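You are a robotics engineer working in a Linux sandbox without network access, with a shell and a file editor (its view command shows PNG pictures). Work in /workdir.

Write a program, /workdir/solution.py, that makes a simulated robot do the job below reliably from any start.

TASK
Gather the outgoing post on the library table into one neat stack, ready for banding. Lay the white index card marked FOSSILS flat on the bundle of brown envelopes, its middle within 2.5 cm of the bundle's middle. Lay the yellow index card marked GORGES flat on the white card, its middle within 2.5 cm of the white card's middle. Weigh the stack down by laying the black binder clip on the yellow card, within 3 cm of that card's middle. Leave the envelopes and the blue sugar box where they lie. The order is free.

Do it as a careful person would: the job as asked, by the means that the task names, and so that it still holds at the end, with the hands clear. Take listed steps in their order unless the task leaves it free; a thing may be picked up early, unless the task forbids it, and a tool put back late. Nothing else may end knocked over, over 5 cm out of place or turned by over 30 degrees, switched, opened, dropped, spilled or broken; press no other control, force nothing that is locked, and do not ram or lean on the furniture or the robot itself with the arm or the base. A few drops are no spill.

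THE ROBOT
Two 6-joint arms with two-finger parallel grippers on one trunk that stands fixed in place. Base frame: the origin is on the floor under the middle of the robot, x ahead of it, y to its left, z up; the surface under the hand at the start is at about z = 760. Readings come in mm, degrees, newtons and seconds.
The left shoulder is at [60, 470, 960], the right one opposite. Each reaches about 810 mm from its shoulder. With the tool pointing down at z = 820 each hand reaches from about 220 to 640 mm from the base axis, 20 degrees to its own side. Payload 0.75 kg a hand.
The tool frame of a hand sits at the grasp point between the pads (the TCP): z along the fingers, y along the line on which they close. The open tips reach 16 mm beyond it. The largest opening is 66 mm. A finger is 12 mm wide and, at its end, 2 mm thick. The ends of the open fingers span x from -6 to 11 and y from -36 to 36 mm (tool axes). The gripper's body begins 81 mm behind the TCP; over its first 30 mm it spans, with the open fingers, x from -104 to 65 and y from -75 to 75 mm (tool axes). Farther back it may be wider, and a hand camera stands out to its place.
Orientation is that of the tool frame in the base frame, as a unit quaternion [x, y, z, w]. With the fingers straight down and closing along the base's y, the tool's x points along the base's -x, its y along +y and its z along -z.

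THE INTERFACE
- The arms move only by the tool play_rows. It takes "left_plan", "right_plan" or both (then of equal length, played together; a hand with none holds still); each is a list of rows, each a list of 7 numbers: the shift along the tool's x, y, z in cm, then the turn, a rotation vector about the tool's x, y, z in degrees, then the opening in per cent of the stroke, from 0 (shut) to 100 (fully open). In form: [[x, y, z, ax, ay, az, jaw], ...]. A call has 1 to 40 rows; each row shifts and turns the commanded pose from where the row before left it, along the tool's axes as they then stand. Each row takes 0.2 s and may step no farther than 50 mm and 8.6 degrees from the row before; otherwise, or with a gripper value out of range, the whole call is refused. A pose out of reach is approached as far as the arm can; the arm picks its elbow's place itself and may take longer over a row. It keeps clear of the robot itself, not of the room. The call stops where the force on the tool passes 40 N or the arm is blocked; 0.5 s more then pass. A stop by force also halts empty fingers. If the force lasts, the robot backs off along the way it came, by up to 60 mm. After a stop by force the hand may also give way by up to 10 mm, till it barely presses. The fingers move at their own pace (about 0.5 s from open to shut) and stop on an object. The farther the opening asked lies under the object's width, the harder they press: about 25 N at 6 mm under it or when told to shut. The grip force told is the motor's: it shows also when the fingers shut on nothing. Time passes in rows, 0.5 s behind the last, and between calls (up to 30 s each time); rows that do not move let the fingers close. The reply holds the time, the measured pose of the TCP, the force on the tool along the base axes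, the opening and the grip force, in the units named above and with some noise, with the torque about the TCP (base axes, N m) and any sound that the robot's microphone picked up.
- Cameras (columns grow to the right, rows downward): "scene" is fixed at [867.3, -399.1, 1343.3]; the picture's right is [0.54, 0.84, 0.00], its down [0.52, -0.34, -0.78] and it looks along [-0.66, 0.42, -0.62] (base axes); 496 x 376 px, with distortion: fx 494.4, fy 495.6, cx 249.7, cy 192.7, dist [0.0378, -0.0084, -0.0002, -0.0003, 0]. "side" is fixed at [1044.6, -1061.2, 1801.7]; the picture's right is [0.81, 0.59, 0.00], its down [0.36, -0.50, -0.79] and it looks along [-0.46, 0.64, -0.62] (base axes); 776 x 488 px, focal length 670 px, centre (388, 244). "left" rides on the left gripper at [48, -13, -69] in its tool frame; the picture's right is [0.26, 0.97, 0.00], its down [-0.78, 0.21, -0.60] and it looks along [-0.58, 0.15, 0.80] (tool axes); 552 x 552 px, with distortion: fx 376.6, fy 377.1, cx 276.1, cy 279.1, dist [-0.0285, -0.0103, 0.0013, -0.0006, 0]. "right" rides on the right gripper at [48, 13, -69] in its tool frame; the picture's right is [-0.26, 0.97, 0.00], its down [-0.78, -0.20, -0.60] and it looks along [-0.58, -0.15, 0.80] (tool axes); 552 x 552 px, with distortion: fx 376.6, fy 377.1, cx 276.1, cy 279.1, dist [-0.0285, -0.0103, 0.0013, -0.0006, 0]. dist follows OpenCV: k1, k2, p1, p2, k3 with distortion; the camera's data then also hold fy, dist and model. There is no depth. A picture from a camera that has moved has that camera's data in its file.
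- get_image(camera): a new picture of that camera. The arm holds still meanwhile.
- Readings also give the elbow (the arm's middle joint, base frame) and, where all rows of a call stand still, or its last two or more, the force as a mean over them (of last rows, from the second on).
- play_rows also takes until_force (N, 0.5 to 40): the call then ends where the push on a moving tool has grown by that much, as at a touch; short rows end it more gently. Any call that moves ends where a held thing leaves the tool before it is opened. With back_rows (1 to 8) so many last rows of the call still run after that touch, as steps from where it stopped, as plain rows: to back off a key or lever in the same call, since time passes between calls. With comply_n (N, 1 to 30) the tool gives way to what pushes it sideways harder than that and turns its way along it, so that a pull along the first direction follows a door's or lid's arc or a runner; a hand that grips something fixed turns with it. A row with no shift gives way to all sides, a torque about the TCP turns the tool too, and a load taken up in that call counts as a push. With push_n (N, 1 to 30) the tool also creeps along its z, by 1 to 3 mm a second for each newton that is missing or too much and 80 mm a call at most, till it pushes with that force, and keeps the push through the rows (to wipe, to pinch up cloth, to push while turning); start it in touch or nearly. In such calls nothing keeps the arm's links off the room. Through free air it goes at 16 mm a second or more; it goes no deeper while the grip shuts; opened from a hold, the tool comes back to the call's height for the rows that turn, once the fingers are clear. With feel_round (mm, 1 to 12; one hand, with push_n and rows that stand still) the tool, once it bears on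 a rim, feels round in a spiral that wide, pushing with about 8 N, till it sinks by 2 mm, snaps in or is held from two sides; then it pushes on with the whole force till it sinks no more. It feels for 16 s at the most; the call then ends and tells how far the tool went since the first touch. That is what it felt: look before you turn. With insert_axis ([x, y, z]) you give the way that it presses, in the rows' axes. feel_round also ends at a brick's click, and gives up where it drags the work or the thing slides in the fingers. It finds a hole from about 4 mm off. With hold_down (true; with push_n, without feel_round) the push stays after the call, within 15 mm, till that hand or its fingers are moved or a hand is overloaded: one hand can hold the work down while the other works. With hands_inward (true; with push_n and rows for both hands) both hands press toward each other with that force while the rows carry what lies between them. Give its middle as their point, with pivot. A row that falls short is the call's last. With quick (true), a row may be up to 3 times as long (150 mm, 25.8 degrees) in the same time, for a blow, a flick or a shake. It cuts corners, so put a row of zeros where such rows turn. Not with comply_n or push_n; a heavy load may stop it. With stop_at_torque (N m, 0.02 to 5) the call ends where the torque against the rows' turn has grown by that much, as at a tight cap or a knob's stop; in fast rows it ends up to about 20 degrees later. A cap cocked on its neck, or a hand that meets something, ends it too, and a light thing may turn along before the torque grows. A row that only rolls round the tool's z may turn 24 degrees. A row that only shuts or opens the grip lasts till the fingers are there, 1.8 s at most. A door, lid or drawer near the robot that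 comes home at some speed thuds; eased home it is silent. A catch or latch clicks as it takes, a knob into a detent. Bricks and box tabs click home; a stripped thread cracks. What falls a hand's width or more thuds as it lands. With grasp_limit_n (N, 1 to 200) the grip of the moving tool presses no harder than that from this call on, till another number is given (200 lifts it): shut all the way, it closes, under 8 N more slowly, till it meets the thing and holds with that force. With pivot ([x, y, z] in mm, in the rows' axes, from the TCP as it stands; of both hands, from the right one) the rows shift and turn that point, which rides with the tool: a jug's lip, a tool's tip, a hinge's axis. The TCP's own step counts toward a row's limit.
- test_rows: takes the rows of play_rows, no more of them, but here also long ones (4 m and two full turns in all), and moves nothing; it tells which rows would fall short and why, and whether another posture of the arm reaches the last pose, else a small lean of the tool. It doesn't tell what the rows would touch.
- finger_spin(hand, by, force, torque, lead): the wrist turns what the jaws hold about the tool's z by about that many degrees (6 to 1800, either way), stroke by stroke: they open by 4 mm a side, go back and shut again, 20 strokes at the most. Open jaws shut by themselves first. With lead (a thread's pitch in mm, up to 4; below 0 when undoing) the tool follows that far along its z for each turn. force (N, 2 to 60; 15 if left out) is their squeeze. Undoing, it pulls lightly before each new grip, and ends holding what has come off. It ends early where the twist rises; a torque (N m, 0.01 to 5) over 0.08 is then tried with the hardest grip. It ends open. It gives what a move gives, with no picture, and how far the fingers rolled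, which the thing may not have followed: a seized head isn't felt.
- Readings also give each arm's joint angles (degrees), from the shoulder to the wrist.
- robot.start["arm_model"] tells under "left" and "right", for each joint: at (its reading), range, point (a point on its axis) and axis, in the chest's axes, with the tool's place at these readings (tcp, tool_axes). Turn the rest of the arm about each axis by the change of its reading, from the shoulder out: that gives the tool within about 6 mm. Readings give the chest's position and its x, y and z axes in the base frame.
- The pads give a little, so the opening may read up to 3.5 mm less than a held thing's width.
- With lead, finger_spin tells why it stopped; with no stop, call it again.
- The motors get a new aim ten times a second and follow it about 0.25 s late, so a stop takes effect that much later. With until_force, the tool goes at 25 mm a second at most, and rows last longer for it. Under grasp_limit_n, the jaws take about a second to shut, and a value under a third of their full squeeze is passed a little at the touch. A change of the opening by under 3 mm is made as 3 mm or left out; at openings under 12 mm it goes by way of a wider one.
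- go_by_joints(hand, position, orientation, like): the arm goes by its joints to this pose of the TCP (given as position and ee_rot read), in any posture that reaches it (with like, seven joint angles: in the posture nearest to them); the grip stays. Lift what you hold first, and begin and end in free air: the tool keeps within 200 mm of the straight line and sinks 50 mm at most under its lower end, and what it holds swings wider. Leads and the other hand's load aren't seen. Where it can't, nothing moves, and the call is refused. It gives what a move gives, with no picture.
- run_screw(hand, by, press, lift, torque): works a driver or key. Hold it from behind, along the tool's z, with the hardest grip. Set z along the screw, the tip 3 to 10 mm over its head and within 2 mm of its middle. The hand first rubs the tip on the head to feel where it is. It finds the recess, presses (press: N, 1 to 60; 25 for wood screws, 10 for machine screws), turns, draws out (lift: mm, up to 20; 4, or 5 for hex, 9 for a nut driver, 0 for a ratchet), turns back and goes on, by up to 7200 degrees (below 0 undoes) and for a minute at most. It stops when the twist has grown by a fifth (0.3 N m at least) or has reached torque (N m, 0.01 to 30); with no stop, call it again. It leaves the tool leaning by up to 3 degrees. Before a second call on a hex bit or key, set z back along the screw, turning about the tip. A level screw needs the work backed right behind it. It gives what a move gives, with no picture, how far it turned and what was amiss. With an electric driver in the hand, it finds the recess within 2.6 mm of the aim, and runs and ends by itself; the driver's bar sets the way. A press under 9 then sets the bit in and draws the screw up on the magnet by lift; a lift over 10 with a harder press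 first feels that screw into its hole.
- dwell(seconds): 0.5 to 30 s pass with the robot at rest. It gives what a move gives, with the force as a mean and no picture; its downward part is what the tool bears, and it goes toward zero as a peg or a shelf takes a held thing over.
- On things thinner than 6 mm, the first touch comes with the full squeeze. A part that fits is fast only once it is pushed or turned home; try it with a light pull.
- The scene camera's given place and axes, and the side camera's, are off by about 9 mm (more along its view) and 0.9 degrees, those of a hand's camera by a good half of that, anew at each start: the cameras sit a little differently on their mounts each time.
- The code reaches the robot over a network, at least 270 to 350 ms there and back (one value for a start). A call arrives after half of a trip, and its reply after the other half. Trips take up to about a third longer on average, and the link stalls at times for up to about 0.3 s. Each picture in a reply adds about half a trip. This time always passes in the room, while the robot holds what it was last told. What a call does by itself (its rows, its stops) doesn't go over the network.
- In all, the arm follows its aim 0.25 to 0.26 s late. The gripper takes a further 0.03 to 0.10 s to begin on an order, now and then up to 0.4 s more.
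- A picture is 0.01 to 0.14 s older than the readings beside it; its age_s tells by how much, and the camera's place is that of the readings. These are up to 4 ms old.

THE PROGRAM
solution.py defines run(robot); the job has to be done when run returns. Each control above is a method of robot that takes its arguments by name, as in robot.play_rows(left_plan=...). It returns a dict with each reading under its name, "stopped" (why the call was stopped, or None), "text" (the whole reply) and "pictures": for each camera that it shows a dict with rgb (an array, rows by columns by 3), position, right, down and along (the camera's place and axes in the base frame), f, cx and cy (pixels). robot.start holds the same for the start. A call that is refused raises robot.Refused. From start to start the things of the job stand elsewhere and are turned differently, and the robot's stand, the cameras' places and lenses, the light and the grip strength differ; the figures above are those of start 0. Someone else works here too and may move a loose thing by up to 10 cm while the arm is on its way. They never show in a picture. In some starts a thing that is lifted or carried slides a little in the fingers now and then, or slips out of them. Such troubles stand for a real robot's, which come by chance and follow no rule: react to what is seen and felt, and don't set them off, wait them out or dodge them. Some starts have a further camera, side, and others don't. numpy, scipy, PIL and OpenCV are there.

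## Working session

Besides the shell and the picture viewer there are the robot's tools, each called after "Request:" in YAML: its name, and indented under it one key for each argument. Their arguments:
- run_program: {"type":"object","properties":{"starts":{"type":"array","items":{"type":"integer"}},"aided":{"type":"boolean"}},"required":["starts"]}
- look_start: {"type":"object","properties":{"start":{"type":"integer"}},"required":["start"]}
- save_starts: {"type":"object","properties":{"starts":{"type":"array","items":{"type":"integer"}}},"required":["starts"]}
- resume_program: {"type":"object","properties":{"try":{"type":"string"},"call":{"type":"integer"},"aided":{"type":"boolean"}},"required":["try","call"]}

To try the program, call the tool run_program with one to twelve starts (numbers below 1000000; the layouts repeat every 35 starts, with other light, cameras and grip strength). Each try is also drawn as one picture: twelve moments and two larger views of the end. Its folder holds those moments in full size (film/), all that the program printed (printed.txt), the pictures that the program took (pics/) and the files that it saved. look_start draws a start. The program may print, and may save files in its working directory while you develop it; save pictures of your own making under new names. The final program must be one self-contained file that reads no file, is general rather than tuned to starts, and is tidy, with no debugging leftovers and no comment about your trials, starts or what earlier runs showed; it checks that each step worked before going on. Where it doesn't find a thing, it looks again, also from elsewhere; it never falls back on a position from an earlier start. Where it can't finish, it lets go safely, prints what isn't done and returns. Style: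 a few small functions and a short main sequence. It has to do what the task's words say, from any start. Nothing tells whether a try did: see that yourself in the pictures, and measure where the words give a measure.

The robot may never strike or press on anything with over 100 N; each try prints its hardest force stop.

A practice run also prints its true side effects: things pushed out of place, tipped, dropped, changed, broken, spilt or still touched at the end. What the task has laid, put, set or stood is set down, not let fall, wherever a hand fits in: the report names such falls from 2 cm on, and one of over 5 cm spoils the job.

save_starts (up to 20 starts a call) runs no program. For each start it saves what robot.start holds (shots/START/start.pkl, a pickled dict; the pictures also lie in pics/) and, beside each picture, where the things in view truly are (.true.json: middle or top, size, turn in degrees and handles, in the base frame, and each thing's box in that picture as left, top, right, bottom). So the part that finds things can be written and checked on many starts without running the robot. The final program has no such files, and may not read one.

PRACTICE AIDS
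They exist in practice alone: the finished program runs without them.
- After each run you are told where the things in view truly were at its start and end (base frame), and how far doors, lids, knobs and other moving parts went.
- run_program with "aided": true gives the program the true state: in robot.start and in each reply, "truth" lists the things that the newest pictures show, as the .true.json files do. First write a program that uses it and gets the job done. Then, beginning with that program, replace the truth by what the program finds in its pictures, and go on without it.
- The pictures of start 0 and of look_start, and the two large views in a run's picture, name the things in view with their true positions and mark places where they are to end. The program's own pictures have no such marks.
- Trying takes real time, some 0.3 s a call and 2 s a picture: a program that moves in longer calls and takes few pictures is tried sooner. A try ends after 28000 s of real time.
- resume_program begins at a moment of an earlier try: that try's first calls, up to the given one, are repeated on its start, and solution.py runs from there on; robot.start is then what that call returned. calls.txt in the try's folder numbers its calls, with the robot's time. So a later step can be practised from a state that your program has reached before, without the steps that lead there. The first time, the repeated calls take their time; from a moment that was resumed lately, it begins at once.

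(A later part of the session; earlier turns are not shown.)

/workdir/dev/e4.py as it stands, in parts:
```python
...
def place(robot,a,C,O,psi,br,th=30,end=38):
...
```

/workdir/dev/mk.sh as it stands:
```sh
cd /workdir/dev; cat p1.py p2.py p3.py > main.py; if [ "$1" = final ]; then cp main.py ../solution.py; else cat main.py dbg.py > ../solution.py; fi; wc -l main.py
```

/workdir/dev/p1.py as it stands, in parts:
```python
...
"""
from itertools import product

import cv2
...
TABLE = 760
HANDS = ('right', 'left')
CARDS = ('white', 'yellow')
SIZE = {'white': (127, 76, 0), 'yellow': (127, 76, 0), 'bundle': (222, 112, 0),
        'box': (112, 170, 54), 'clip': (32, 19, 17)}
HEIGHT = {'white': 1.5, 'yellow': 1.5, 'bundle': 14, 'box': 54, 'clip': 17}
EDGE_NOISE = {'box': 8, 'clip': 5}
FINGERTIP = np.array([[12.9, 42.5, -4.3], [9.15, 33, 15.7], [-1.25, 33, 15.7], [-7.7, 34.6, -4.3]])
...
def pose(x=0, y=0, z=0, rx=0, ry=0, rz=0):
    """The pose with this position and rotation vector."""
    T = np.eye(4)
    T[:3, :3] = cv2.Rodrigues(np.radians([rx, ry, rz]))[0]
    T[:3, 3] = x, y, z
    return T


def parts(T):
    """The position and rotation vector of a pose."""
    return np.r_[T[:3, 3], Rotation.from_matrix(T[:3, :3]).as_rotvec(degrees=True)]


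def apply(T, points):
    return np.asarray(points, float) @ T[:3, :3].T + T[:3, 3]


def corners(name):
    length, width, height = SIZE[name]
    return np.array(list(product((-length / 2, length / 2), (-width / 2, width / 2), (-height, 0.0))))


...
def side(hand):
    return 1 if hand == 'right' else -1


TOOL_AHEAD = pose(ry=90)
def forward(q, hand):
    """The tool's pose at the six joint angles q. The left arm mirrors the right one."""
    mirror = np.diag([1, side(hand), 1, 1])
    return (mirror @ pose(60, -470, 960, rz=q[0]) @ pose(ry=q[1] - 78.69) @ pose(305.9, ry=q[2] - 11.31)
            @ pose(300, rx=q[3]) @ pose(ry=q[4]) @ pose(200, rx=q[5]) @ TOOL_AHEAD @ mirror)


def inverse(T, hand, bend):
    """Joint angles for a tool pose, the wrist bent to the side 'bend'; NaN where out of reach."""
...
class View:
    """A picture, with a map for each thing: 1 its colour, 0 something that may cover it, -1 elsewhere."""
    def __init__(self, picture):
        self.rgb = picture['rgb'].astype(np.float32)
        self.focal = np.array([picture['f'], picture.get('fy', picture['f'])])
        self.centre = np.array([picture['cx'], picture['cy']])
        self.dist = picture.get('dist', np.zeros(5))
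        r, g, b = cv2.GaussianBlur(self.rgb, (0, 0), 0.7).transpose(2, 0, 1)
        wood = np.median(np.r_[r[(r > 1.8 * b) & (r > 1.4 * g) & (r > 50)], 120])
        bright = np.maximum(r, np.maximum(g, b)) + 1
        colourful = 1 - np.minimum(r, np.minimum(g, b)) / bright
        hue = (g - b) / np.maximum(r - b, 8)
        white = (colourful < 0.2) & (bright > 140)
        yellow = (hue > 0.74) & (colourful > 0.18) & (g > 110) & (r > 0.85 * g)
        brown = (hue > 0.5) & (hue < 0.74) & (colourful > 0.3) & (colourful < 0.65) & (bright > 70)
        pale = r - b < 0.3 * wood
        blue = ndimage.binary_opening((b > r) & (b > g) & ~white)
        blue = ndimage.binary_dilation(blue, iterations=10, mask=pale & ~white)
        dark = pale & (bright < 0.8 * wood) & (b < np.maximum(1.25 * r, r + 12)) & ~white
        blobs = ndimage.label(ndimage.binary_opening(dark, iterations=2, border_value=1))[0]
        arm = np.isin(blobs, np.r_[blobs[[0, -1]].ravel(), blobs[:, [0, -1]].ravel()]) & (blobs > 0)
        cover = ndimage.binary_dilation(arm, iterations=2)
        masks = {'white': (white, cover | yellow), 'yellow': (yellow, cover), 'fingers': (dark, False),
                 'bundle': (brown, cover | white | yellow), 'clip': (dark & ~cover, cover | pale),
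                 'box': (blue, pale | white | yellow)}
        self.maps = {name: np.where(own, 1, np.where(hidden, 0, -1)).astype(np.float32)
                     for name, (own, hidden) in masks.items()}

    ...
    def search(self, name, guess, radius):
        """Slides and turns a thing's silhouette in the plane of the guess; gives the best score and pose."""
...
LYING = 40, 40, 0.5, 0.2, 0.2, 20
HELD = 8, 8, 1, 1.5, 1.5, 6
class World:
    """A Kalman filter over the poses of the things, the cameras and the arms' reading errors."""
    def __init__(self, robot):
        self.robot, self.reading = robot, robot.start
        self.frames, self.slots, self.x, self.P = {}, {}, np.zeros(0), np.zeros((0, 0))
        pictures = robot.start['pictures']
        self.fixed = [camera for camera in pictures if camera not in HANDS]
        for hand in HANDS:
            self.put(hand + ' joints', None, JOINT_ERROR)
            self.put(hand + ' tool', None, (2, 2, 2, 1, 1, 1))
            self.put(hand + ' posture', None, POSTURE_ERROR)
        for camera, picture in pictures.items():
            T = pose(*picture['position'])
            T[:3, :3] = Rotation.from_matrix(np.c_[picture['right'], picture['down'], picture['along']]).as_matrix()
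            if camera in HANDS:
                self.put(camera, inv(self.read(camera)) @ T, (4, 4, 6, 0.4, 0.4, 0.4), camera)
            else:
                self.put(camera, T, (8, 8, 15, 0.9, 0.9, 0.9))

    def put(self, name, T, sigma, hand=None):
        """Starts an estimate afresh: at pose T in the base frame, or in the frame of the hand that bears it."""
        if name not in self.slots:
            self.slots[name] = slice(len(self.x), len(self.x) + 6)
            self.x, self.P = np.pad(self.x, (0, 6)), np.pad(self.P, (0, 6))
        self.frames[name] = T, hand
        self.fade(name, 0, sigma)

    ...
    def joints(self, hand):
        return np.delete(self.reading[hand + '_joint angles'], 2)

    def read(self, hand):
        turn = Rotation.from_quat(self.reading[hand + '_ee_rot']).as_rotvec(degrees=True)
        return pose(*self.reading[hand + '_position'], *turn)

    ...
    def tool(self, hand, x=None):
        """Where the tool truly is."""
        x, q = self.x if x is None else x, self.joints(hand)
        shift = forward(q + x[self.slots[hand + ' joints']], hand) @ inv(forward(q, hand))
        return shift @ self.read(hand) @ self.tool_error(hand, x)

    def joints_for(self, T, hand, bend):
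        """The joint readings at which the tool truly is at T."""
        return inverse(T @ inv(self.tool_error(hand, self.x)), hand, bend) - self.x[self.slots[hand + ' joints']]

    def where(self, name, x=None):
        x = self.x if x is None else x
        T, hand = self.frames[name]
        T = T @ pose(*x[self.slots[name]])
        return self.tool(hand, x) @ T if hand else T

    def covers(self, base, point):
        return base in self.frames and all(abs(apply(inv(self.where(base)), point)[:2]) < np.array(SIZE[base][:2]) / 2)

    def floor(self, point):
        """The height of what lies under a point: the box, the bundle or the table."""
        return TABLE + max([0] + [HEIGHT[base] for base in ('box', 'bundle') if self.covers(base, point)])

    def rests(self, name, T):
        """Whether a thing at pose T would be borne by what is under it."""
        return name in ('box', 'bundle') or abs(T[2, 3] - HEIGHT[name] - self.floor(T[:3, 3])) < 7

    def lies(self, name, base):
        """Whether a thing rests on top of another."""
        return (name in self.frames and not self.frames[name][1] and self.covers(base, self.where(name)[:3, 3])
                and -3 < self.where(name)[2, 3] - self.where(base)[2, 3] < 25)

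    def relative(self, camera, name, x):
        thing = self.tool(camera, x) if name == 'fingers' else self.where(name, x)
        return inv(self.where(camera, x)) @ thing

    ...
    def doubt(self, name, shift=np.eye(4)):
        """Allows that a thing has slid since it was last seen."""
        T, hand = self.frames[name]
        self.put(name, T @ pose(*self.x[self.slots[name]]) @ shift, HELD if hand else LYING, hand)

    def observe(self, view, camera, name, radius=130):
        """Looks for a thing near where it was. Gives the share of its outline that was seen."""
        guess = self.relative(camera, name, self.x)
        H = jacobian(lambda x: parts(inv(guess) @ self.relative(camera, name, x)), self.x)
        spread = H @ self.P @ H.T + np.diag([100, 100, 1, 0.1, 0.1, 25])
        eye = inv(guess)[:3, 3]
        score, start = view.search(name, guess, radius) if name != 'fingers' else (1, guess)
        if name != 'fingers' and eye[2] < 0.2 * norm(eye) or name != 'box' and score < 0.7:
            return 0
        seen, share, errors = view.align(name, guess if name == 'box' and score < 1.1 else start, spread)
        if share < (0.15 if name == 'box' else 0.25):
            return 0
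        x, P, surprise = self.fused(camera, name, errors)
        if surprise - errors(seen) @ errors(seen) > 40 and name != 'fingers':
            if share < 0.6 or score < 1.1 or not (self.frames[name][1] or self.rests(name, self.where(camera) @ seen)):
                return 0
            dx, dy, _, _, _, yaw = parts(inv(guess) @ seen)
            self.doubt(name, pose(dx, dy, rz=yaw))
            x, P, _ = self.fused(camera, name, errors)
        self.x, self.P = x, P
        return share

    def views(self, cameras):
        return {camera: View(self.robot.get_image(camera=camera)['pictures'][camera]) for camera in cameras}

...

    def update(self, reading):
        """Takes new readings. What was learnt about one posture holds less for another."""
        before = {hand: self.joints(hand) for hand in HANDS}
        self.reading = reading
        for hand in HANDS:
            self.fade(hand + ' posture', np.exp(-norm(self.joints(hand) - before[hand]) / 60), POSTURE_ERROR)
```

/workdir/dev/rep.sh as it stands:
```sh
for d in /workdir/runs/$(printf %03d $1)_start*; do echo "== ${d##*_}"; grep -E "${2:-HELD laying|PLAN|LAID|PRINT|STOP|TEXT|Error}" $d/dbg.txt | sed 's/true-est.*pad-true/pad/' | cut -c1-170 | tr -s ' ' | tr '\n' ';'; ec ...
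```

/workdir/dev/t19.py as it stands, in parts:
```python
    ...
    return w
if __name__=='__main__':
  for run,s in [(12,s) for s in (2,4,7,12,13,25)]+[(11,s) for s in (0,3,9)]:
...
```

```bash
cd /workdir/dev; export OMP_NUM_THREADS=1 OPENBLAS_NUM_THREADS=1; cp p2.py p2_v2.py; cp p3.py p3_v2.py
cat > p2.py <<'EOF'


# ---------------------------------------------------------------- room and reach

JOINT_RANGE = np.array([[-173, -102, 5, -173, -103, -173], [173, 68, 176, 173, 124, 173]])
JOINT_SPARE = np.array([3, 3, 12, 6, 5, 6])
PAD = pose(4, 0, 15.7)
STROKE = 0.66


def lattice(low, high):
    return np.array(list(product(*(np.linspace(a, b, int((b - a) / 18) + 2) for a, b in zip(low, high)))))


GRIPPER_BODY = np.vstack([lattice((-25, -75, -111), (25, 75, -81)), lattice((-104, -23, -128), (-55, 23, -81)),
                          lattice((40, -30, -111), (65, 30, -65)), lattice((-30, -30, -230), (30, 30, -111))])
FINGER = np.vstack([np.linspace((tip_x, tip_y, 16), (root_x, root_y, -70), 12)
                    for (tip_x, root_x), (tip_y, root_y) in product([(-2, -25), (4, 0), (10, 25)], [(0, 0), (3, 30)])])


def facing(T):
    """The same rectangle, with its x pointing away from the robot."""
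    return T if T[:2, 0] @ (T[:2, 3] - [60, np.clip(T[1, 3], -470, 470)]) > 0 else T @ pose(rz=180)


def obstacles(world, but=None):
    """Blocks to keep off, as (pose of the top's middle, length, width). The table's far side counts as cluttered."""
    blocks = [(pose(z=TABLE - 7), 1e4, 1e4), (pose(z=834), 360, 1150)]
    if 'box' not in world.frames or 'bundle' not in world.frames:
        return blocks + [(pose(z=TABLE + 100), 1e4, 1e4)]
    box = facing(world.where('box'))
    beyond = max(0, (inv(box) @ world.where('bundle'))[0, 3])
    blocks += [(box @ pose(beyond + 1090, 0, 50), 2000, 1e4), (box @ pose(beyond + 1330, 0, 400), 2000, 1e4)]
    things = ['box', 'bundle'] + [name for name in CARDS if name != but and world.lies(name, 'box')]
    return blocks + [(world.where(name), *SIZE[name][:2]) for name in things]


def clearance(blocks, T, jaw, load=()):
    """How far the gripper at pose T, and the points of its load, stay from the blocks."""
    finger = FINGER + [0, jaw * STROKE / 2, 0]
    points = apply(T, np.vstack([GRIPPER_BODY, finger, finger * [1, -1, 1], *load]))
    margin = 10 * (np.arange(len(points)) < len(GRIPPER_BODY))
    least = np.inf
    for top, length, width in blocks:
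        local = apply(inv(top), points)
        outside = np.c_[abs(local[:, :2]) - [length / 2, width / 2], local[:, 2]]
        least = min(least, (norm(np.maximum(outside, 0), axis=1) + np.minimum(outside.max(1), 0) - margin).min())
    return least


def pointing(heading, pitch=0, roll=0):
    """The tool turned to a heading, pitched down from level and rolled."""
    return pose(rz=heading) @ pose(ry=pitch) @ TOOL_AHEAD @ pose(rz=roll)


def up(z, T):
    return pose(z=z) @ T


def apart(A, B):
    return norm(parts(inv(A) @ B))


def between(A, B, mm, degrees):
    step = parts(inv(A) @ B)
    count = int(np.ceil(max(norm(step[:3]) / mm, norm(step[3:]) / degrees, 1)))
    return [A @ pose(*step * k / count) for k in range(1, count + 1)]


# ---------------------------------------------------------------- arms

class Stuck(Exception):
    """A step could not be done."""


class Arm:
    """Moves a tool to true poses. A step is a (pose, jaw) pair."""

    def __init__(self, world, hand):
        self.world, self.hand, self.aim, self.jaw = world, hand, world.read(hand), 100

    def now(self):
        return self.world.tool(self.hand)

    def gap(self):
        return self.world.reading[self.hand + '_finger_gap']

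    def bend(self):
        return np.sign(self.world.joints(self.hand)[4])

    def other(self):
        return next(arm for arm in self.world.arms if arm is not self)

    def can(self, steps, bend, blocks, margin=2, load=()):
        """Whether the arm can go straight through the steps. An empty hand keeps some range in reserve."""
        path = steps[:1] + [(T, jaw) for (A, _), (B, jaw) in zip(steps, steps[1:]) for T in between(A, B, 40, 12)]
        spare, last = JOINT_SPARE * (self.jaw > 0), None
        for T, _ in path[::-1]:
            q = self.world.joints_for(T, self.hand, bend)
            if not (all(JOINT_RANGE[0] + spare < q) and all(q < JOINT_RANGE[1] - spare) and abs(q[4]) > 10 + spare[4]
                    and (last is None or all(abs(q - last) < 45))):
                return False
            last = q
        return all(clearance(blocks, T, jaw, load) > margin for T, jaw in path)

    def lag(self, lag, q, motion):
        """Friction and weight leave each joint behind its aim by an amount that depends on the way it last went."""
        rising = np.minimum(lag, [-0.1, 0.4, -0.1, -0.1, -0.2, -0.1])
        falling = np.maximum(lag, [0.1, max(1.5 + 0.026 * q[1], 0.6), 0.6, 0.1, 0.3, 0.1])
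        return np.where(motion > 0.12, rising, np.where(motion < -0.12, falling, lag))

    def note(self, aim, reply):
        self.world.update(reply)
        self.aim = self.world.read(self.hand) if reply['stopped'] else aim
        if reply['stopped']:
            raise Stuck(reply['stopped'])

    def play(self, rows):
        for first in range(0, len(rows), 40):
            self.note(self.aim, self.world.robot.play_rows(**{self.hand + '_plan': rows[first:first + 40]}))

    def grip(self, jaw):
        self.jaw = jaw
        self.play([[0] * 6 + [jaw]] * 2)

    def move(self, steps, mm=30):
        """Goes straight through the steps, at most mm a row."""
        at, bend, rows = self.now(), self.bend(), []
        turned = inverse(self.world.read(self.hand), self.hand, bend)
        lag = np.nan_to_num(turned - inverse(self.aim, self.hand, bend))
        for goal, jaw in steps:
            path = between(at, goal, mm, 6)
            for at, self.jaw in zip(path, np.linspace(self.jaw, jaw, len(path) + 1)[1:]):
                q = self.world.joints_for(at, self.hand, bend)
                if np.isnan(q).any():
                    continue
                lag, turned = self.lag(lag, q, q - turned), np.where(abs(q - turned) > 0.12, q, turned)
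                for aim in between(self.aim, forward(q - lag, self.hand), 48, 8.4):
                    rows.append([*(parts(inv(self.aim) @ aim) / [10, 10, 10, 1, 1, 1]).tolist(), float(self.jaw)])
                    self.aim = aim
        self.play(rows)

    def reach(self, goal, jaw, mm=10):
        """Goes to a pose in free air and takes out what the joints lag."""
        for _ in range(3):
            self.move([(goal, jaw)], mm)
            if apart(goal, self.now()) < 2.3:
                return
        if apart(goal, self.now()) > 10:
            raise Stuck(f'the {self.hand} hand does not get to its place')

    def travel(self, goal, bend=1):
        """Rises as far as needed, swings the empty hand by the joints to above the goal, and comes down to it."""
        world, blocks, start, routes = self.world, obstacles(self.world), self.now(), []
        for rise, over in sorted(product(range(0, 241, 40), repeat=2), key=sum):
            ends = [world.joints_for(T, self.hand, b) for T, b in ((up(rise, start), self.bend()), (up(over, goal), bend))]
            if all(all(JOINT_RANGE[0] - 3 < q) and all(q < JOINT_RANGE[1] + 3) for q in ends):
                swing = np.linspace(*ends, 14) + world.x[world.slots[self.hand + ' joints']]
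                routes.append((min(clearance(blocks, forward(q, self.hand), self.jaw) for q in swing), rise, over, ends[1]))
                if routes[-1][0] > 28:
                    break
        room, rise, over, q = max(routes, key=lambda route: route[0], default=(0, 0, 0, None))
        if room < 5:
            raise Stuck(f'the {self.hand} arm has no free way')
        if rise:
            self.move([(up(rise, start), self.jaw)])
        aim = forward(q - self.lag(np.zeros(6), q, q - world.joints(self.hand)), self.hand)
        self.note(aim, world.robot.go_by_joints(
            hand=self.hand, position=aim[:3, 3].tolist(), like=np.insert(q, 2, 0).tolist(),
            orientation=Rotation.from_matrix(aim[:3, :3]).as_quat().tolist()))
        if over:
            self.move([(goal, self.jaw)])

    def watch(self, target, spot=None):
        """Turns the hand's camera on the target from a spot; without one, from out of the other arm's way."""
        spot = np.array([300, -400 * side(self.hand), 1080]) if spot is None else spot
        x, y, z = target - spot
        goal = pose(*spot) @ pointing(np.degrees(np.arctan2(y, x)), np.degrees(np.arctan2(-z, np.hypot(x, y))) + 18)
        if apart(goal, self.now()) > 60:
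            self.travel(goal)

    def approach(self, name, steps, bend=1):
        """Comes up to a thing through the first three of steps(), aiming anew by the hand's camera before each."""
        self.other().watch(self.world.where('bundle')[:3, 3])
        self.travel(steps()[0][0], bend)
        planned = self.world.where(name)
        for step in (1, 2):
            if name == 'clip':
                self.world.doubt(name)
            if name not in self.world.look([self.hand]) or apart(planned, self.world.where(name)) > 22:
                raise Stuck(f'{LABEL[name]} is not where it was')
            self.reach(*steps()[step])

    def let_go(self):
        """Lowers what the hand still holds onto whatever is below, opens the hand and draws it back."""
        world = self.world
        for name in [name for name in SIZE if name in world.frames and world.frames[name][1] == self.hand]:
            if self.gap() > 0.8:
                drop = min(point[2] - world.floor(point) for point in apply(world.where(name), corners(name)))
                self.move([(up(-max(drop, 0), self.now()), 0)], 8)
            self.grip(100)
            world.lose(name)
        if self.now()[2, 3] < TABLE + 130:
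            self.move([(up(15, self.now() @ pose(z=-30)), self.jaw), (up(60, self.now() @ pose(z=-45)), 100)], 15)
EOF
cat > p3.py <<'EOF'


# ---------------------------------------------------------------- cards

LAYS = sorted(product(range(-180, 180, 10), (30, 45)), key=lambda lay: abs((lay[0] + 90) % 180 - 90))


def overhang(world, name, aside=0):
    """How far a card's near end juts out over the box."""
    near = apply(inv(facing(world.where('box'))) @ facing(world.where(name)), [-63.5, aside, 0])
    return -near[0] - SIZE['box'][0] / 2


def card_grip(arm, name, skew, aside):
    """The shut tool in a card's frame, holding the near end by its faces, as deep as the overhang allows."""
    flip = side(arm.hand)
    depth = np.clip(overhang(arm.world, name, flip * aside) - skew / 10, 10, 18)
    return pose(depth - 63.5, flip * aside, -0.75) @ pointing(flip * skew, 0, flip * 90) @ inv(PAD)


def under_card(card, grip, rise, tilt, jaw, bank=0):
    """The step at which the lower fingertip props a card up by 'rise' degrees about its far edge."""
    flip = np.sign(grip[2, 1])
    turn = pose(ry=tilt) @ pose(rx=-flip * bank) @ grip
    turn[:3, 3] = (pose(63.5, ry=rise) @ pose(-63.5) @ grip @ PAD)[:3, 3]
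    return card @ turn @ inv(PAD) @ pose(y=flip * jaw * STROKE / 2), jaw


def scoop_steps(arm, name, skew, aside, tilt):
    """Look, get ready, go under the overhang, raise it, shut, lift."""
    card, grip = facing(arm.world.where(name)), card_grip(arm, name, skew, aside)
    bank = max(0, 30 * abs(grip[1, 2]) - 12)
    under = under_card(card, grip, -10, tilt, 100, bank)[0]
    ready = card @ pose(-27, -18 * grip[1, 2], 10) @ inv(card) @ under
    raised = under_card(card, grip, 1, (tilt + 22) / 2, 100, bank / 2)[0]
    shut = under_card(card @ pose(2), grip, 22, 22, 0)[0]
    return [(T, 100) for T in (up(50, ready @ pose(z=-25)), ready, under, raised, shut)] + [(shut, 0), (up(28, shut), 0)]


def lay_steps(base, grip, turn, tilt):
    """Hover, put the far edge down, lower the near end on the opening jaws, draw the finger out, leave."""
    card = base @ pose(z=2, rz=turn)
    steps = [under_card(card @ pose(-tilt / 3), grip, tilt, tilt, 0),
             under_card(card @ pose(-tilt / 4), grip, 0.6 * tilt, tilt, 55),
             under_card(card @ pose(-tilt / 6), grip, 5.5, max(tilt, 40), 100)]
    out = pose(*-24 * card[:3, 0]) @ steps[-1][0]
    return [(up(65, steps[0][0]), 0), *steps, (out, 100), (up(30, out @ pose(z=-40)), 100)]


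def plan_lay(arm, start, bend, grip, base, lays, blocks):
    """The first (turn, tilt) of the lays with which a card can be carried from the start onto its base."""
    load = apply(inv(grip), lattice(*corners('white')[[0, -1]]))
    for lay in lays:
        steps = lay_steps(arm.world.where(base), grip, *lay)
        if arm.can([(start, 0), steps[0]], bend, blocks, 3 if arm.jaw else -3, [load]) and arm.can(steps, bend, blocks):
            return lay
    return None


def plan_card(world, name, base):
    """The arm and the way with which a card can be scooped and then laid most squarely on its base."""
    blocks, scoops = obstacles(world, name), []
    for arm, skew, aside, bend in product(world.arms, range(20, 66, 5), (0, 14), (-1, 1)):
        for tilt in (24, 34, 44):
            if arm.can(scoop_steps(arm, name, skew, aside, tilt), bend, blocks, -4):
                effort = 15 * (arm.hand == 'left') + abs(skew - 34) / 3 + aside / 5 + tilt / 3
                scoops.append((effort, arm, bend, (skew, aside, tilt)))
                break
    for (_, arm, bend, scoop), askew in sorted(product(scoops, range(-90, 90, 10)), key=lambda o: o[0][0] + abs(o[1])):
        lay = plan_lay(arm, scoop_steps(arm, name, *scoop)[-1][0], bend, card_grip(arm, name, *scoop[:2]), base,
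                       product((askew, askew + 180), (30, 45)), blocks)
        if lay:
            return arm, bend, scoop, lay
    raise Stuck(f'no arm can take {LABEL[name]} and lay it')


def take_card(arm, name, bend, scoop):
    arm.approach(name, lambda: scoop_steps(arm, name, *scoop), bend)
    steps, grip = scoop_steps(arm, name, *scoop), card_grip(arm, name, *scoop[:2])
    arm.move(steps[3:6], 14)
    arm.world.put(name, inv(grip), HELD, arm.hand)
    arm.move(steps[6:], 10)
    if arm.gap() < 0.8:
        raise Stuck(f'the fingers missed {LABEL[name]}')


def lay_card(arm, name, base, lay):
    """Carries the held card over its base and comes down in stages, correcting by sight."""
    world, heights = arm.world, []
    for _ in range(8):
        grip, target = inv(world.where(name)) @ arm.now(), world.where(base)
        if not heights:
            heights = [65, 12, 0]
            lay = plan_lay(arm, arm.now(), arm.bend(), grip, base, [lay] + LAYS, obstacles(world))
            if not lay:
                raise Stuck(f'{LABEL[name]} cannot be laid')
        steps = lay_steps(target, grip, *lay)
        arm.reach(up(heights[0], steps[1][0]), 0, 8 + heights[0] / 4)
        if heights.pop(0) == 0:
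            break
        world.doubt(name)
        world.look(world.fixed + [arm.other().hand], dict.fromkeys(['bundle', base, name]))
        if apart(target, world.where(base)) > 20:
            heights = []
    arm.grip(15)
    world.put(name, target @ pose(z=2, rz=lay[0]), LYING)
    arm.move(steps[2:5], 11)
    arm.move([steps[5], (up(40, steps[5][0]), 100)], 15)


def slide_card(world, name, goal):
    """Presses on a card with both fingertips and drags it to the goal."""
    goal = min(goal, goal @ pose(rz=180), key=lambda T: apart(T, world.where(name)))

    def steps(arm, heading, pitch):
        press = pose(z=-4) @ pointing(heading, pitch) @ inv(PAD)
        start, end = world.where(name) @ press, goal @ press
        return [(up(80, start), 70), (up(35, start), 70), (up(12, start), 70), (start, 70), (end, 70), (up(80, end), 70)]

    for pitch, arm, heading in product((90, 75, 60), world.arms, (90, -90, 0, 180, 45, -45, 135, -135)):
        if arm.can(steps(arm, heading, pitch), 1, obstacles(world, name), -6):
            arm.approach(name, lambda: steps(arm, heading, pitch))
            arm.move(steps(arm, heading, pitch)[3:], 6)
            return world.put(name, goal, LYING)
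    raise Stuck(f'no arm can slide {LABEL[name]}')


def move_card(world, name, base):
    """Takes a card one step nearer to its place."""
    if world.lies(name, 'bundle'):
        return slide_card(world, name, up(2, world.where(base)))
    if not world.lies(name, 'box'):
        raise Stuck(f'{LABEL[name]} lies flat on the table, where the fingers cannot get under it')
    box = facing(world.where('box'))
    _, aside, height, _, _, askew = parts(inv(box) @ facing(world.where(name)))
    if overhang(world, name) < 11 or abs(askew) > 20:
        return slide_card(world, name, box @ pose(-16, np.clip(aside, -55, 55), height))
    arm, bend, scoop, lay = plan_card(world, name, base)
    take_card(arm, name, bend, scoop)
    lay_card(arm, name, base, lay)


# ---------------------------------------------------------------- clip

def clip_grip(flip, lean, rock=0):
    """The tool in the clip's frame: across the body's ends, leaning about the closing line and rocked across it."""
    return pose(z=-12 + abs(rock) / 6, rz=flip) @ pose(ry=rock) @ pose(rx=lean) @ pointing(90, 90) @ inv(PAD)


def pinch_steps(T, jaw):
    return [(T @ pose(z=-75), jaw), (T @ pose(z=-30), jaw), (T, jaw)]


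def set_steps(world, spot, grip, turn):
    """Hover, come down to just over the spot, set down, and leave."""
    down = pose(*spot[:2], world.floor(spot) + HEIGHT['clip'] + 1, rz=turn) @ grip
    return [(up(68, down), 0), (up(14, down), 0), (down, 0), (down @ pose(z=-40), 70), (down @ pose(z=-80), 100)]


def plan_set(arm, start, grip, spot, blocks):
    """The least turn with which the clip can be carried from the start and set on the spot."""
    x, y = (start @ inv(grip))[:2, 0]
    for turn in np.degrees(np.arctan2(y, x)) + sorted(range(-165, 180, 15), key=abs):
        if arm.can([(start, 0)] + set_steps(arm.world, spot, grip, turn), 1, blocks, -1):
            return turn
    return None


def plan_clip(world, spot):
    """The arm and the plainest grip with which the clip can be taken and set on the spot."""
    blocks, clip = obstacles(world), world.where('clip')
    ways = product(world.arms, (0, 180), range(-45, 46, 15), (0, -8, 8, -14, 14), (100, 75, 64), (7, 2))
    for arm, flip, lean, rock, jaw, margin in sorted(
            ways, key=lambda way: 20 * (way[0].hand == 'left') + abs(way[2]) + 4 * abs(way[3]) - way[4] - 12 * way[5]):
        grip = clip_grip(flip, lean, rock)
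        if arm.can(pinch_steps(clip @ grip, jaw), 1, blocks, margin) \
                and plan_set(arm, up(75, clip @ grip), clip_grip(flip, lean), spot, blocks) is not None:
            return arm, grip, clip_grip(flip, lean), jaw
    raise Stuck('no arm can take the clip and set it down')


def move_clip(world, name, base):
    arm, grip, held, jaw = plan_clip(world, world.where(base)[:3, 3])
    arm.approach(name, lambda: pinch_steps(world.where(name) @ grip, jaw))
    arm.grip(0)
    world.put(name, inv(held), HELD, arm.hand)
    arm.move([(up(75, arm.now()), 0)], 15)
    if not 26 < arm.gap() < 36:
        raise Stuck('the fingers missed the clip')
    turn = plan_set(arm, arm.now(), held, world.where(base)[:3, 3], obstacles(world))
    if turn is None:
        raise Stuck('the clip cannot be set down')
    arm.move(set_steps(world, world.where(base)[:3, 3], held, turn)[:1], 25)
    world.look(['scene', arm.hand], ['bundle', base])
    steps = set_steps(world, world.where(base)[:3, 3], held, turn)
    arm.reach(*steps[1])
    arm.move(steps[2:3], 5)
    arm.grip(70)
    world.put(name, up(2, steps[2][0] @ inv(held)), LYING)
    arm.move(steps[3:], 15)


# ---------------------------------------------------------------- the job

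STACK = ('white', 'bundle', 18, move_card), ('yellow', 'white', 18, move_card), ('clip', 'yellow', 12, move_clip)


def find(world, name):
    """Looks for a thing where it was, then round about, then again with each hand's camera held over the place."""
    centre, radius = world.whereabouts(name)
    for scout in (None, *world.arms):
        with suppress(Stuck, world.robot.Refused):
            if scout:
                scout.other().watch(centre)
                scout.watch(centre, np.array([centre[0] - 40, centre[1] - 140 * side(scout.hand), TABLE + 270]))
            if name in world.look(world.cameras) or world.locate(name, centre, radius):
                return
    raise Stuck(f'{LABEL[name]} is nowhere to be seen')


def undone(world):
    """The layers of the stack that are not in place."""
    return [(name, base, move) for name, base, within, move in STACK
            if not world.lies(name, base) or norm((world.where(name) - world.where(base))[:2, 3]) > within]


def attempt(world):
    """Works on the lowest layer that is not in place, and looks at the outcome."""
    for name in ('yellow', 'white', 'bundle'):
        if name not in world.frames:
            find(world, name)
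    if 'box' not in world.frames:
        world.guess_box()
    name, base, move = undone(world)[0]
    find(world, name)
    if undone(world)[:1] == [(name, base, move)]:
        move(world, name, base)
        find(world, name)


def run(robot):
    world = World(robot)
    world.arms = [Arm(world, hand) for hand in HANDS]
    for _ in range(14):
        try:
            attempt(world)
        except (Stuck, robot.Refused) as trouble:
            print('Trouble:', trouble)
            for arm in world.arms:
                with suppress(Stuck, robot.Refused):
                    arm.let_go()
        if not undone(world):
            return print('The stack is complete.')
    print('Not in place:', ', '.join(LABEL[name] for name, _, _ in undone(world)))
EOF
python3 - <<'EOF'
s=open('p1.py').read()
s=s.replace("from itertools import product\n","from contextlib import suppress\nfrom itertools import product\n")
s=s.replace("EDGE_NOISE =","""LABEL = {'white': 'the white card', 'yellow': 'the yellow card', 'bundle': 'the bundle', 'clip': 'the clip'}
EDGE_NOISE =""")
s=s.replace("""        self.fixed = [camera for camera in pictures if camera not in HANDS]
""","""        self.fixed = [camera for camera in pictures if camera not in HANDS]
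        self.cameras, self.lost = self.fixed + list(HANDS), {}
        self.views = {camera: View(picture) for camera, picture in pictures.items()}
""")
s=s.replace("""                self.put(camera, T, (8, 8, 15, 0.9, 0.9, 0.9))
""","""                self.put(camera, T, (8, 8, 15, 0.9, 0.9, 0.9))
        self.look(HANDS, ['fingers'])
""")
s=s.replace("""        T, hand = self.frames[name]
        self.put(name, T @ pose(*self.x[self.slots[name]]) @ shift, HELD if hand else LYING, hand)
""","""        T, hand = self.frames[name]
        T = T @ pose(*self.x[self.slots[name]])
        for rider in [rider for rider in (*CARDS, 'clip') if name in ('box', 'bundle') and self.lies(rider, name)]:
            self.put(rider, T @ shift @ inv(T) @ self.where(rider), LYING)
        self.put(name, T @ shift, HELD if hand else LYING, hand)

    def lose(self, name):
        self.lost[name] = self.where(name)[:3, 3]
        del self.frames[name]
""")
s=s.replace("""    def observe(self, view, camera, name, radius=130):
        \"\"\"Looks for a thing near where it was. Gives the share of its outline that was seen.\"\"\"
        guess = self.relative(camera, name, self.x)
""","""    def view(self, camera):
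        if camera not in self.views:
            self.views[camera] = View(self.robot.get_image(camera=camera)['pictures'][camera])
        return self.views[camera]

    def observe(self, camera, name):
        \"\"\"Looks for a thing near where it was. Gives the share of its outline that was seen.\"\"\"
        view, guess = self.view(camera), self.relative(camera, name, self.x)
""").replace("view.search(name, guess, radius) if name != 'fingers'","view.search(name, guess, 130) if name != 'fingers'")
a=s.index("    def views(self"); b=s.index("    def update(self")
s=s[:a]+'''    def look(self, cameras, names=('bundle', 'yellow', 'white', 'box', 'clip')):
        """Updates these things from the cameras' pictures. Gives those that were seen."""
        for camera, name in product(cameras, names):
            if (name in self.frames or name == 'fingers') and name not in self.view(camera).seen:
                self.view(camera).seen[name] = self.observe(camera, name)
        return {name for camera, name in product(cameras, names) if self.view(camera).seen.get(name)}

    def whereabouts(self, name):
        """A point, and a radius round it, within which to search for a thing."""
        if name in self.frames or name in self.lost:
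            return self.where(name)[:3, 3] if name in self.frames else self.lost[name], 250
        if name == 'clip':
            return apply(facing(self.where('box')), [-130, -50, -54]), 270
        if 'yellow' in self.frames:
            return self.where('yellow')[:3, 3], 200 if name == 'white' else 450
        along, eye = self.where('scene')[:3, 2:].T
        return eye + along * (TABLE - eye[2]) / along[2], 700

    def locate(self, name, centre, radius):
        """Searches all the pictures for a thing that lies flat within a radius; tells whether it was found."""
        known, found = 'box' in self.frames, []
        floors = [0] if name == 'bundle' else [0, HEIGHT['bundle'], HEIGHT['box']] if known else [HEIGHT['box']]
        for camera, floor in product(self.cameras, floors):
            guess = inv(self.where(camera)) @ pose(*centre[:2], TABLE + floor + HEIGHT[name])
            score, T = self.view(camera).search(name, guess, radius)
            if score > 1.1 and (not known or self.rests(name, self.where(camera) @ T)):
                found.append((score, camera, self.where(camera) @ T))
        if found:
            _, camera, T = max(found, key=lambda candidate: candidate[0])
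            self.put(name, T, LYING)
            for view in self.views.values():
                view.seen.pop(name, None)
            if self.look([camera] + self.cameras, [name]):
                return True
            self.lose(name)
        return False

    def guess_box(self):
        """Fits the box, which the cards mostly hide, starting from under them."""
        T = facing(self.where('yellow'))
        T[:3, 3] = (self.where('white') + self.where('yellow'))[:3, 3] / 2
        self.put('box', T @ pose(10, 0, -1.5), (10, 10, 0.5, 0.2, 0.2, 3))
        self.look(self.cameras, ['box'])

'''+s[b:]
s=s.replace("        self.reading = reading\n        for hand","        self.reading, self.views = reading, {}\n        for hand")
s=s.replace("""        self.rgb = picture['rgb'].astype(np.float32)
""","""        self.rgb, self.seen = picture['rgb'].astype(np.float32), {}
""")
s=s.replace("""        return (name in self.frames and not self.frames[name][1] and self.covers""","""        return (name in self.frames and not self.frames[name][1] and self.covers""")
open('p1.py','w').write(s)
EOF
cat > dbg.py <<'EOF'


# ---------------------------------------------------------------- DEBUG
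import pickle, time
np.set_printoptions(suppress=True, linewidth=220, precision=1)
import builtins
DBG=open('dbg.txt','w')
def dprint(*a): builtins.print(*a,file=DBG,flush=True)
LOG=[]
def _yaw(T): return np.degrees(np.arctan2(T[1,0],T[0,0]))
def _f(T): return '(%.0f,%.0f,%.0f;%.0f)'%(*T[:3,3],_yaw(T))
class Spy:
    def __init__(s,robot): s.r=robot; s.start=robot.start; s.Refused=robot.Refused; s.seen={}; s.note(robot.start); LOG.append(('start',{},robot.start))
    def note(s,r):
        for th in r.get('truth') or []:
            if th['name'] in('index card','binder clip','bundle of envelopes','sugar box'):
                k=(th['name'],tuple(np.round(np.array(th['centre'])/2)),round(th['yaw']/2))
                if k not in s.seen:
                    s.seen[k]=1; dprint('      TRUE',th['name'],np.array(th['centre']).astype(int),int(th['yaw']),'tilt',th.get('tilt'))
    def __getattr__(s,n):
        def f(**kw):
            r=getattr(s.r,n)(**kw); LOG.append((n,kw,r)); s.note(r)
            for line in r.get('text','').splitlines():
                if not line.startswith(('left_','right_','left joints','right joints','time_s','chest')) and n!='get_image' and line.strip(): dprint('   TEXT',len(LOG)-1,line[:160])
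            return r
        return f
_observe=World.observe
def observe(s,camera,name):
    fr=s.frames.get(name); sh=_observe(s,camera,name)
    if sh: OBS.append(f'{camera[:2]}.{name[:2]}{min(9,int(sh*10))}'+('!' if s.frames.get(name) is not fr else ''))
    if s.frames.get(name) is not fr: dprint('  JUMP',camera,name,_f(s.where(name)))
    return sh
OBS=[]; World.observe=observe
_look=World.look
def look(s,*a):
    b={h:s.tool(h) for h in HANDS}; OBS.clear(); r=_look(s,*a)
    if OBS: dprint(f'  look#{len(LOG)-1}',' '.join(OBS),'|',' '.join(n[:2]+_f(s.where(n)) for n in sorted(r) if n in s.frames),'| dTCP',*[h[0]+str((s.tool(h)-b[h])[:3,3]) for h in HANDS if norm((s.tool(h)-b[h])[:3,3])>1.5])
    return r
World.look=look
def _wrap(cls,name,fmt):
    g=getattr(cls,name)
    def f(s,*a,**k):
        r=g(s,*a,**k); dprint(f'  {name}#{len(LOG)-1}',s.hand,fmt(s,*a)); return r
    setattr(cls,name,f)
_e=lambda s,G,*a:f'{s.now()[:3,3]} err{parts(inv(pose(*G[:3,3]))@s.now()@inv(G)@pose(*G[:3,3]))} q{s.world.joints(s.hand).astype(int)}'
_wrap(Arm,'travel',_e); _wrap(Arm,'reach',_e); _wrap(Arm,'grip',lambda s,j:f'{j} gap {s.gap()} at {s.now()[:3,3]}')
def _fn(name,after=lambda *a:None):
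    g=globals()[name]
    def f(*a,**k):
        dprint('>',name,*[x for x in a if isinstance(x,str)]); r=g(*a,**k); after(r,*a); return r
    globals()[name]=f
_fn('plan_card',lambda r,w,n,b:dprint('  PLAN',r[0].hand[0],*r[1:],'oh %.0f'%overhang(w,n)))
_fn('plan_clip',lambda r,w,*a:dprint('  PLAN',r[0].hand[0],r[1][:3,2],r[3]))
for _n in ('take_card','lay_card','slide_card','find'): _fn(_n)
_grip=Arm.grip
def grip(s,j):
    for n in CARDS:
        if j==15 and s.world.frames[n][1]==s.hand: dprint('  DEPTH %.0f'%((inv(s.world.where(n))@s.now()@PAD)[0,3]+63.5),s.gap())
    _grip(s,j)
Arm.grip=grip
_print=print
def print(*a):
    dprint('PRINT',*a)
    if 'complete' not in a[0]: _print(*a)
_run=run
def run(robot):
    try: _run(Spy(robot))
    except Exception:
        import traceback; dprint(traceback.format_exc()); _print('CRASH')
    finally: pickle.dump(LOG,open('log.pkl','wb')); dprint('cpu',round(time.process_time()))
EOF
cat > t15.py <<'EOF'
import sys,time
from tools import *
exec(open('p1.py').read()+open('p2.py').read()+open('p3.py').read())
np.set_printoptions(suppress=True,linewidth=200,precision=1)
class R:
    Refused=KeyError
def truth(i):
    T=things(i); o={}
    for k,v in T.items(): o[k]=pose(*v['centre'][:2],TABLE+HEIGHT[k]+54*(k in CARDS),rz=v['yaw']+(90 if k=='box' else 0))
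    o['clip']=o['clip']@pose(0,-16.5)
    return o
def setup(i,true=True):
    r=R(); r.start=start(i); w=World(r); w.arms=[Arm(w,h) for h in HANDS]
    if true:
        for k,T in truth(i).items(): w.put(k,T,LYING)
    else:
        for n in ('yellow','white','bundle'): find(w,n)
        w.guess_box()
    return w
def one(i,true=True):
    w=setup(i,true); out=f'{i:2d} '; t0=time.time()
    if not true:
        t=truth(i); out+=' '.join(f'{norm((w.where(n)-t[n])[:2,3]):.0f}' for n in ('yellow','white','bundle','box'))+f' c{norm((w.where("scene")[:3,3]+w.where("scene")[:3,2]*(TABLE-w.where("scene")[2,3])/w.where("scene")[2,2]-t["yellow"][:3,3])[:2]):.0f} | '; w.put('clip',t['clip'],LYING)
    try:
        for n,b in (('white','bundle'),('yellow','white')):
            a,bend,sc,lay=plan_card(w,n,b); T=lay_steps(w.where(b),card_grip(a,n,*sc[:2]),*lay)[1][0]
            out+=f'{a.hand[0]}{bend:+d} {sc} {lay} h{np.degrees(np.arctan2(T[1,2],T[0,2])):.0f} | '.replace(', ',',')
            w.put(n,w.where(b)@pose(z=2,rz=lay[0]),LYING)
        a,g,h,j=plan_clip(w,w.where('yellow')[:3,3]); out+=f'{a.hand[0]} {np.degrees(np.arccos(-g[2,2])):.0f} {j}'
    except Stuck as e: out+=str(e)
    return out+f' {time.time()-t0:.0f}s'
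if __name__=='__main__':
    for i in list(map(int,sys.argv[1:])) or range(35): print(one(i,False),flush=True)
EOF
sh mk.sh; time python3 t15.py
```

```text
849 main.py
 0 1 1 6 4 c207 | r-1 (35,0,24) (0,30) h-49 | r-1 (35,0,24) (0,30) h-49 | r 0 100 1s
 1 3 3 3 6 c161 | r-1 (35,0,24) (0,30) h25 | r-1 (35,0,24) (0,30) h25 | r 0 100 1s
 2 6 7 6 11 c304 | r-1 (40,0,24) (20,30) h56 | r-1 (40,0,24) (0,30) h56 | r 0 100 2s
 3 11 11 10 14 c138 | r+1 (35,0,24) (190,45) h-48 | r+1 (35,0,24) (0,45) h-48 | r 15 100 1s
 4 3 4 4 4 c300 | r-1 (20,0,24) (160,30) h137 | r-1 (20,0,24) (0,30) h137 | r 8 100 3s
 5 5 6 3 8 c255 | r-1 (40,0,24) (0,30) h52 | r-1 (35,0,24) (0,30) h46 | r 0 100 1s
 6 4 5 3 9 c242 | r-1 (35,0,24) (0,30) h107 | r-1 (35,0,24) (0,30) h107 | r 0 100 1s
 7 10 11 10 17 c233 | l+1 (45,0,24) (0,30) h-114 | r-1 (20,14,24) (-10,45) h-47 | r 0 100 2s
 8 9 10 8 14 c220 | l-1 (55,0,24) (0,30) h-75 | l-1 (40,0,24) (-10,30) h-70 | r 0 100 5s
 9 3 4 4 7 c313 | r-1 (35,0,24) (0,30) h24 | r-1 (35,0,24) (0,30) h24 | r 0 100 1s
10 3 3 4 10 c279 | r-1 (35,0,24) (0,30) h57 | r-1 (35,0,24) (0,30) h57 | r 15 100 1s
11 3 2 6 5 c186 | r-1 (40,0,24) (0,30) h99 | r-1 (35,0,24) (0,30) h94 | r 0 100 1s
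12 4 5 4 15 c262 | l-1 (25,0,24) (-10,30) h-72 | l-1 (30,0,24) (0,30) h-77 | r 0 75 2s
13 13 14 12 16 c182 | r-1 (45,0,24) (10,30) h68 | r-1 (45,0,24) (0,30) h68 | r 14 64 2s
14 9 9 10 13 c150 | r-1 (35,0,24) (0,30) h44 | r-1 (35,0,24) (0,30) h44 | r 15 100 1s
15 3 4 4 4 c169 | r-1 (35,0,24) (0,30) h1 | r-1 (35,0,24) (0,30) h1 | r 0 100 1s
16 5 5 4 9 c166 | r-1 (35,0,24) (0,30) h10 | r-1 (35,0,24) (0,30) h10 | r 30 100 1s
17 13 14 13 16 c221 | r+1 (35,0,24) (190,45) h-43 | r+1 (35,0,24) (0,30) h-49 | no arm can take the clip and set it down 3s
18 2 1 3 3 c256 | r-1 (40,0,24) (10,30) h66 | r-1 (40,0,24) (0,30) h66 | r 15 100 1s
19 2 2 3 10 c250 | r-1 (20,14,44) (-30,45) h-39 | r-1 (20,14,44) (0,45) h-39 | r 0 100 4s
20 3 3 2 5 c250 | r-1 (35,0,24) (0,30) h40 | r-1 (35,0,24) (0,30) h40 | r 0 100 1s
21 8 8 8 15 c117 | r-1 (35,0,24) (0,30) h94 | r-1 (35,0,24) (0,30) h94 | l 17 64 1s
22 7 9 7 12 c312 | r-1 (35,0,24) (-20,30) h85 | r-1 (35,0,24) (0,30) h85 | r 0 100 1s
23 9 9 10 13 c257 | r-1 (45,0,24) (50,30) h85 | r-1 (40,0,24) (0,30) h80 | r 15 100 7s
24 2 2 3 10 c240 | r-1 (35,0,24) (0,30) h76 | r-1 (35,0,24) (0,30) h76 | r 0 100 1s
25 4 4 4 0 c252 | r-1 (25,0,44) (0,30) h87 | r-1 (30,14,44) (0,30) h92 | r 0 100 1s
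26 5 6 7 9 c169 | r-1 (35,0,24) (0,30) h-1 | r-1 (35,0,24) (0,30) h-1 | r 0 100 1s
27 8 9 9 11 c218 | r-1 (35,0,24) (0,30) h122 | r-1 (35,0,24) (0,30) h122 | r 0 100 1s
28 7 8 6 12 c312 | r-1 (25,14,24) (150,30) h132 | r-1 (25,14,24) (0,30) h132 | r 15 100 4s
29 4 5 4 10 c287 | r-1 (35,0,24) (0,30) h31 | r-1 (35,0,24) (0,30) h31 | r 0 100 1s
30 6 7 4 11 c164 | r-1 (35,0,24) (0,30) h30 | r-1 (35,0,24) (0,30) h30 | r 0 100 1s
31 3 3 5 2 c281 | r-1 (40,0,24) (10,30) h70 | r-1 (40,0,24) (0,30) h70 | r 0 100 1s
32 2 2 3 7 c314 | l-1 (30,0,24) (0,30) h-76 | l-1 (35,0,24) (0,30) h-82 | r 8 100 3s
33 11 11 11 11 c142 | r-1 (35,0,24) (0,30) h55 | r-1 (35,0,24) (0,30) h55 | r 0 100 1s
34 3 2 5 6 c211 | r-1 (35,0,24) (0,30) h-2 | r-1 (35,0,24) (0,30) h-2 | r 14 75 1s
real	2m35.565s
user	2m34.567s
sys	0m0.493s
```

```bash
cd /workdir/dev; export OMP_NUM_THREADS=1 OPENBLAS_NUM_THREADS=1
python3 - <<'EOF'
s=open('p3.py').read()
a=s.index("def plan_clip("); b=s.index("# ---------------------------------------------------------------- the job")
s=s[:a]+'''def plan_clip(world, base):
    """The arm and the plainest grip that bring the clip to its base, or else to a free spot between the arms."""
    blocks, clip, pinches = obstacles(world), world.where('clip'), []
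    for arm, flip, lean, rock in product(world.arms, (0, 180), range(-45, 46, 15), (0, -8, 8, -14, 14)):
        for margin, jaw in product((7, 2), (100, 75, 64)):
            if arm.can(pinch_steps(clip @ clip_grip(flip, lean, rock), jaw), 1, blocks, margin):
                effort = 20 * (arm.hand == 'left') + abs(lean) + 4 * abs(rock) - jaw - 12 * margin
                pinches.append((effort, arm, (flip, lean, rock), jaw))
                break
    relays = [np.array([x, y, 0]) for x, y in product((290, 340), (0, 50, -50))
              if all(world.floor([x + dx, y + dy, 0]) == TABLE for dx, dy in product((-45, 0, 45), repeat=2))]
    for spot, (_, arm, way, jaw) in product([None] + relays, sorted(pinches, key=lambda pinch: pinch[0])):
        goal = world.where(base)[:3, 3] if spot is None else spot
        if plan_set(arm, up(75, clip @ clip_grip(*way)), clip_grip(*way[:2]), goal, blocks) is not None:
            return arm, clip_grip(*way), clip_grip(*way[:2]), jaw, spot
    raise Stuck('no arm can take the clip and set it down')


def move_clip(world, name, base):
    arm, grip, held, jaw, relay = plan_clip(world, base)

    def spot():
        return world.where(base)[:3, 3] if relay is None else relay

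    arm.approach(name, lambda: pinch_steps(world.where(name) @ grip, jaw))
    arm.grip(0)
    world.put(name, inv(held), HELD, arm.hand)
    arm.move([(up(75, arm.now()), 0)], 15)
    if not 26 < arm.gap() < 36:
        raise Stuck('the fingers missed the clip')
    turn = plan_set(arm, arm.now(), held, spot(), obstacles(world))
    if turn is None:
        raise Stuck('the clip cannot be set down')
    arm.move(set_steps(world, spot(), held, turn)[:1], 25)
    world.look(['scene', arm.hand], ['bundle', base])
    steps = set_steps(world, spot(), held, turn)
    arm.reach(*steps[1])
    arm.move(steps[2:3], 5)
    arm.grip(70)
    world.put(name, up(2, steps[2][0] @ inv(held)), LYING)
    arm.move(steps[3:], 15)


'''+s[b:]
open('p3.py','w').write(s)
s=open('t15.py').read()
s=s.replace("a,g,h,j=plan_clip(w,w.where('yellow')[:3,3]);","a,g,h,j,sp=plan_clip(w,'yellow'); out+=str(sp);")
open('t15.py','w').write(s)
EOF
cat > t23.py <<'EOF'
from t15 import *
rng=np.random.default_rng(1); res={}
def gapto(w,C):
    P=apply(C,lattice((-16,-10,0),(16,42,0))); d=[]
    for n in ('box','bundle'):
        L=apply(inv(w.where(n)),P); o=abs(L[:,:2])-np.array(SIZE[n][:2])/2; d.append((norm(np.maximum(o,0),axis=1)+np.minimum(o.max(1),0)).min())
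    return d,P[:,0].min()
for i in range(35):
    w=setup(i); C0=w.where('clip'); w.put('white',up(2,w.where('bundle')),LYING); w.put('yellow',up(4,w.where('bundle')),LYING)
    k=0
    while k<4:
        a=rng.uniform(0,6.28); r=rng.uniform(40,100)*(k>0); C=pose(r*np.cos(a),r*np.sin(a))@C0; d,x=gapto(w,C)
        if k and (min(d)<5 or x<205): continue
        k+=1; w.put('clip',C,LYING); t0=time.time()
        try:
            a,g,h,j,sp=plan_clip(w,'yellow'); key='direct' if sp is None else 'relay'
            if sp is not None:
                w.put('clip',pose(*sp[:2],777)@pose(*0*sp,*parts(C)[3:]),LYING); key+='+'+str(plan_clip(w,'yellow')[4] is None)
        except Stuck: key='none'
        res[key]=res.get(key,0)+1
        if key!='direct': print(i,k,key,C[:2,3],np.degrees(np.arctan2(C[1,0],C[0,0])).round(),np.array(d),f'{time.time()-t0:.0f}s')
print(res)
EOF
time python3 t23.py
```

```text
16 4 relay+True [276.  140.1] -97.0 [107.4 195. ] 2s
17 2 relay+True [287.  215.2] 89.0 [ 78.7 216.1] 2s
17 3 relay+True [275.9 141.8] 89.0 [ 89.8 154.6] 2s
34 2 relay+True [283.6 169.9] 75.0 [129.6 298.2] 2s
34 3 relay+True [304.7 167.1] 75.0 [108.5 286.1] 2s
{'direct': 135, 'relay+True': 5}
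real	1m50.846s
user	1m49.909s
sys	0m0.654s
```

```bash
cd /workdir/dev; sh mk.sh; sed -i 's/HELD laying|PLAN|LAID|PRINT|STOP|TEXT|Error/DEPTH|PLAN|PRINT|JUMP|TEXT|Error|slide_card/' rep.sh
```

```text
858 main.py
```

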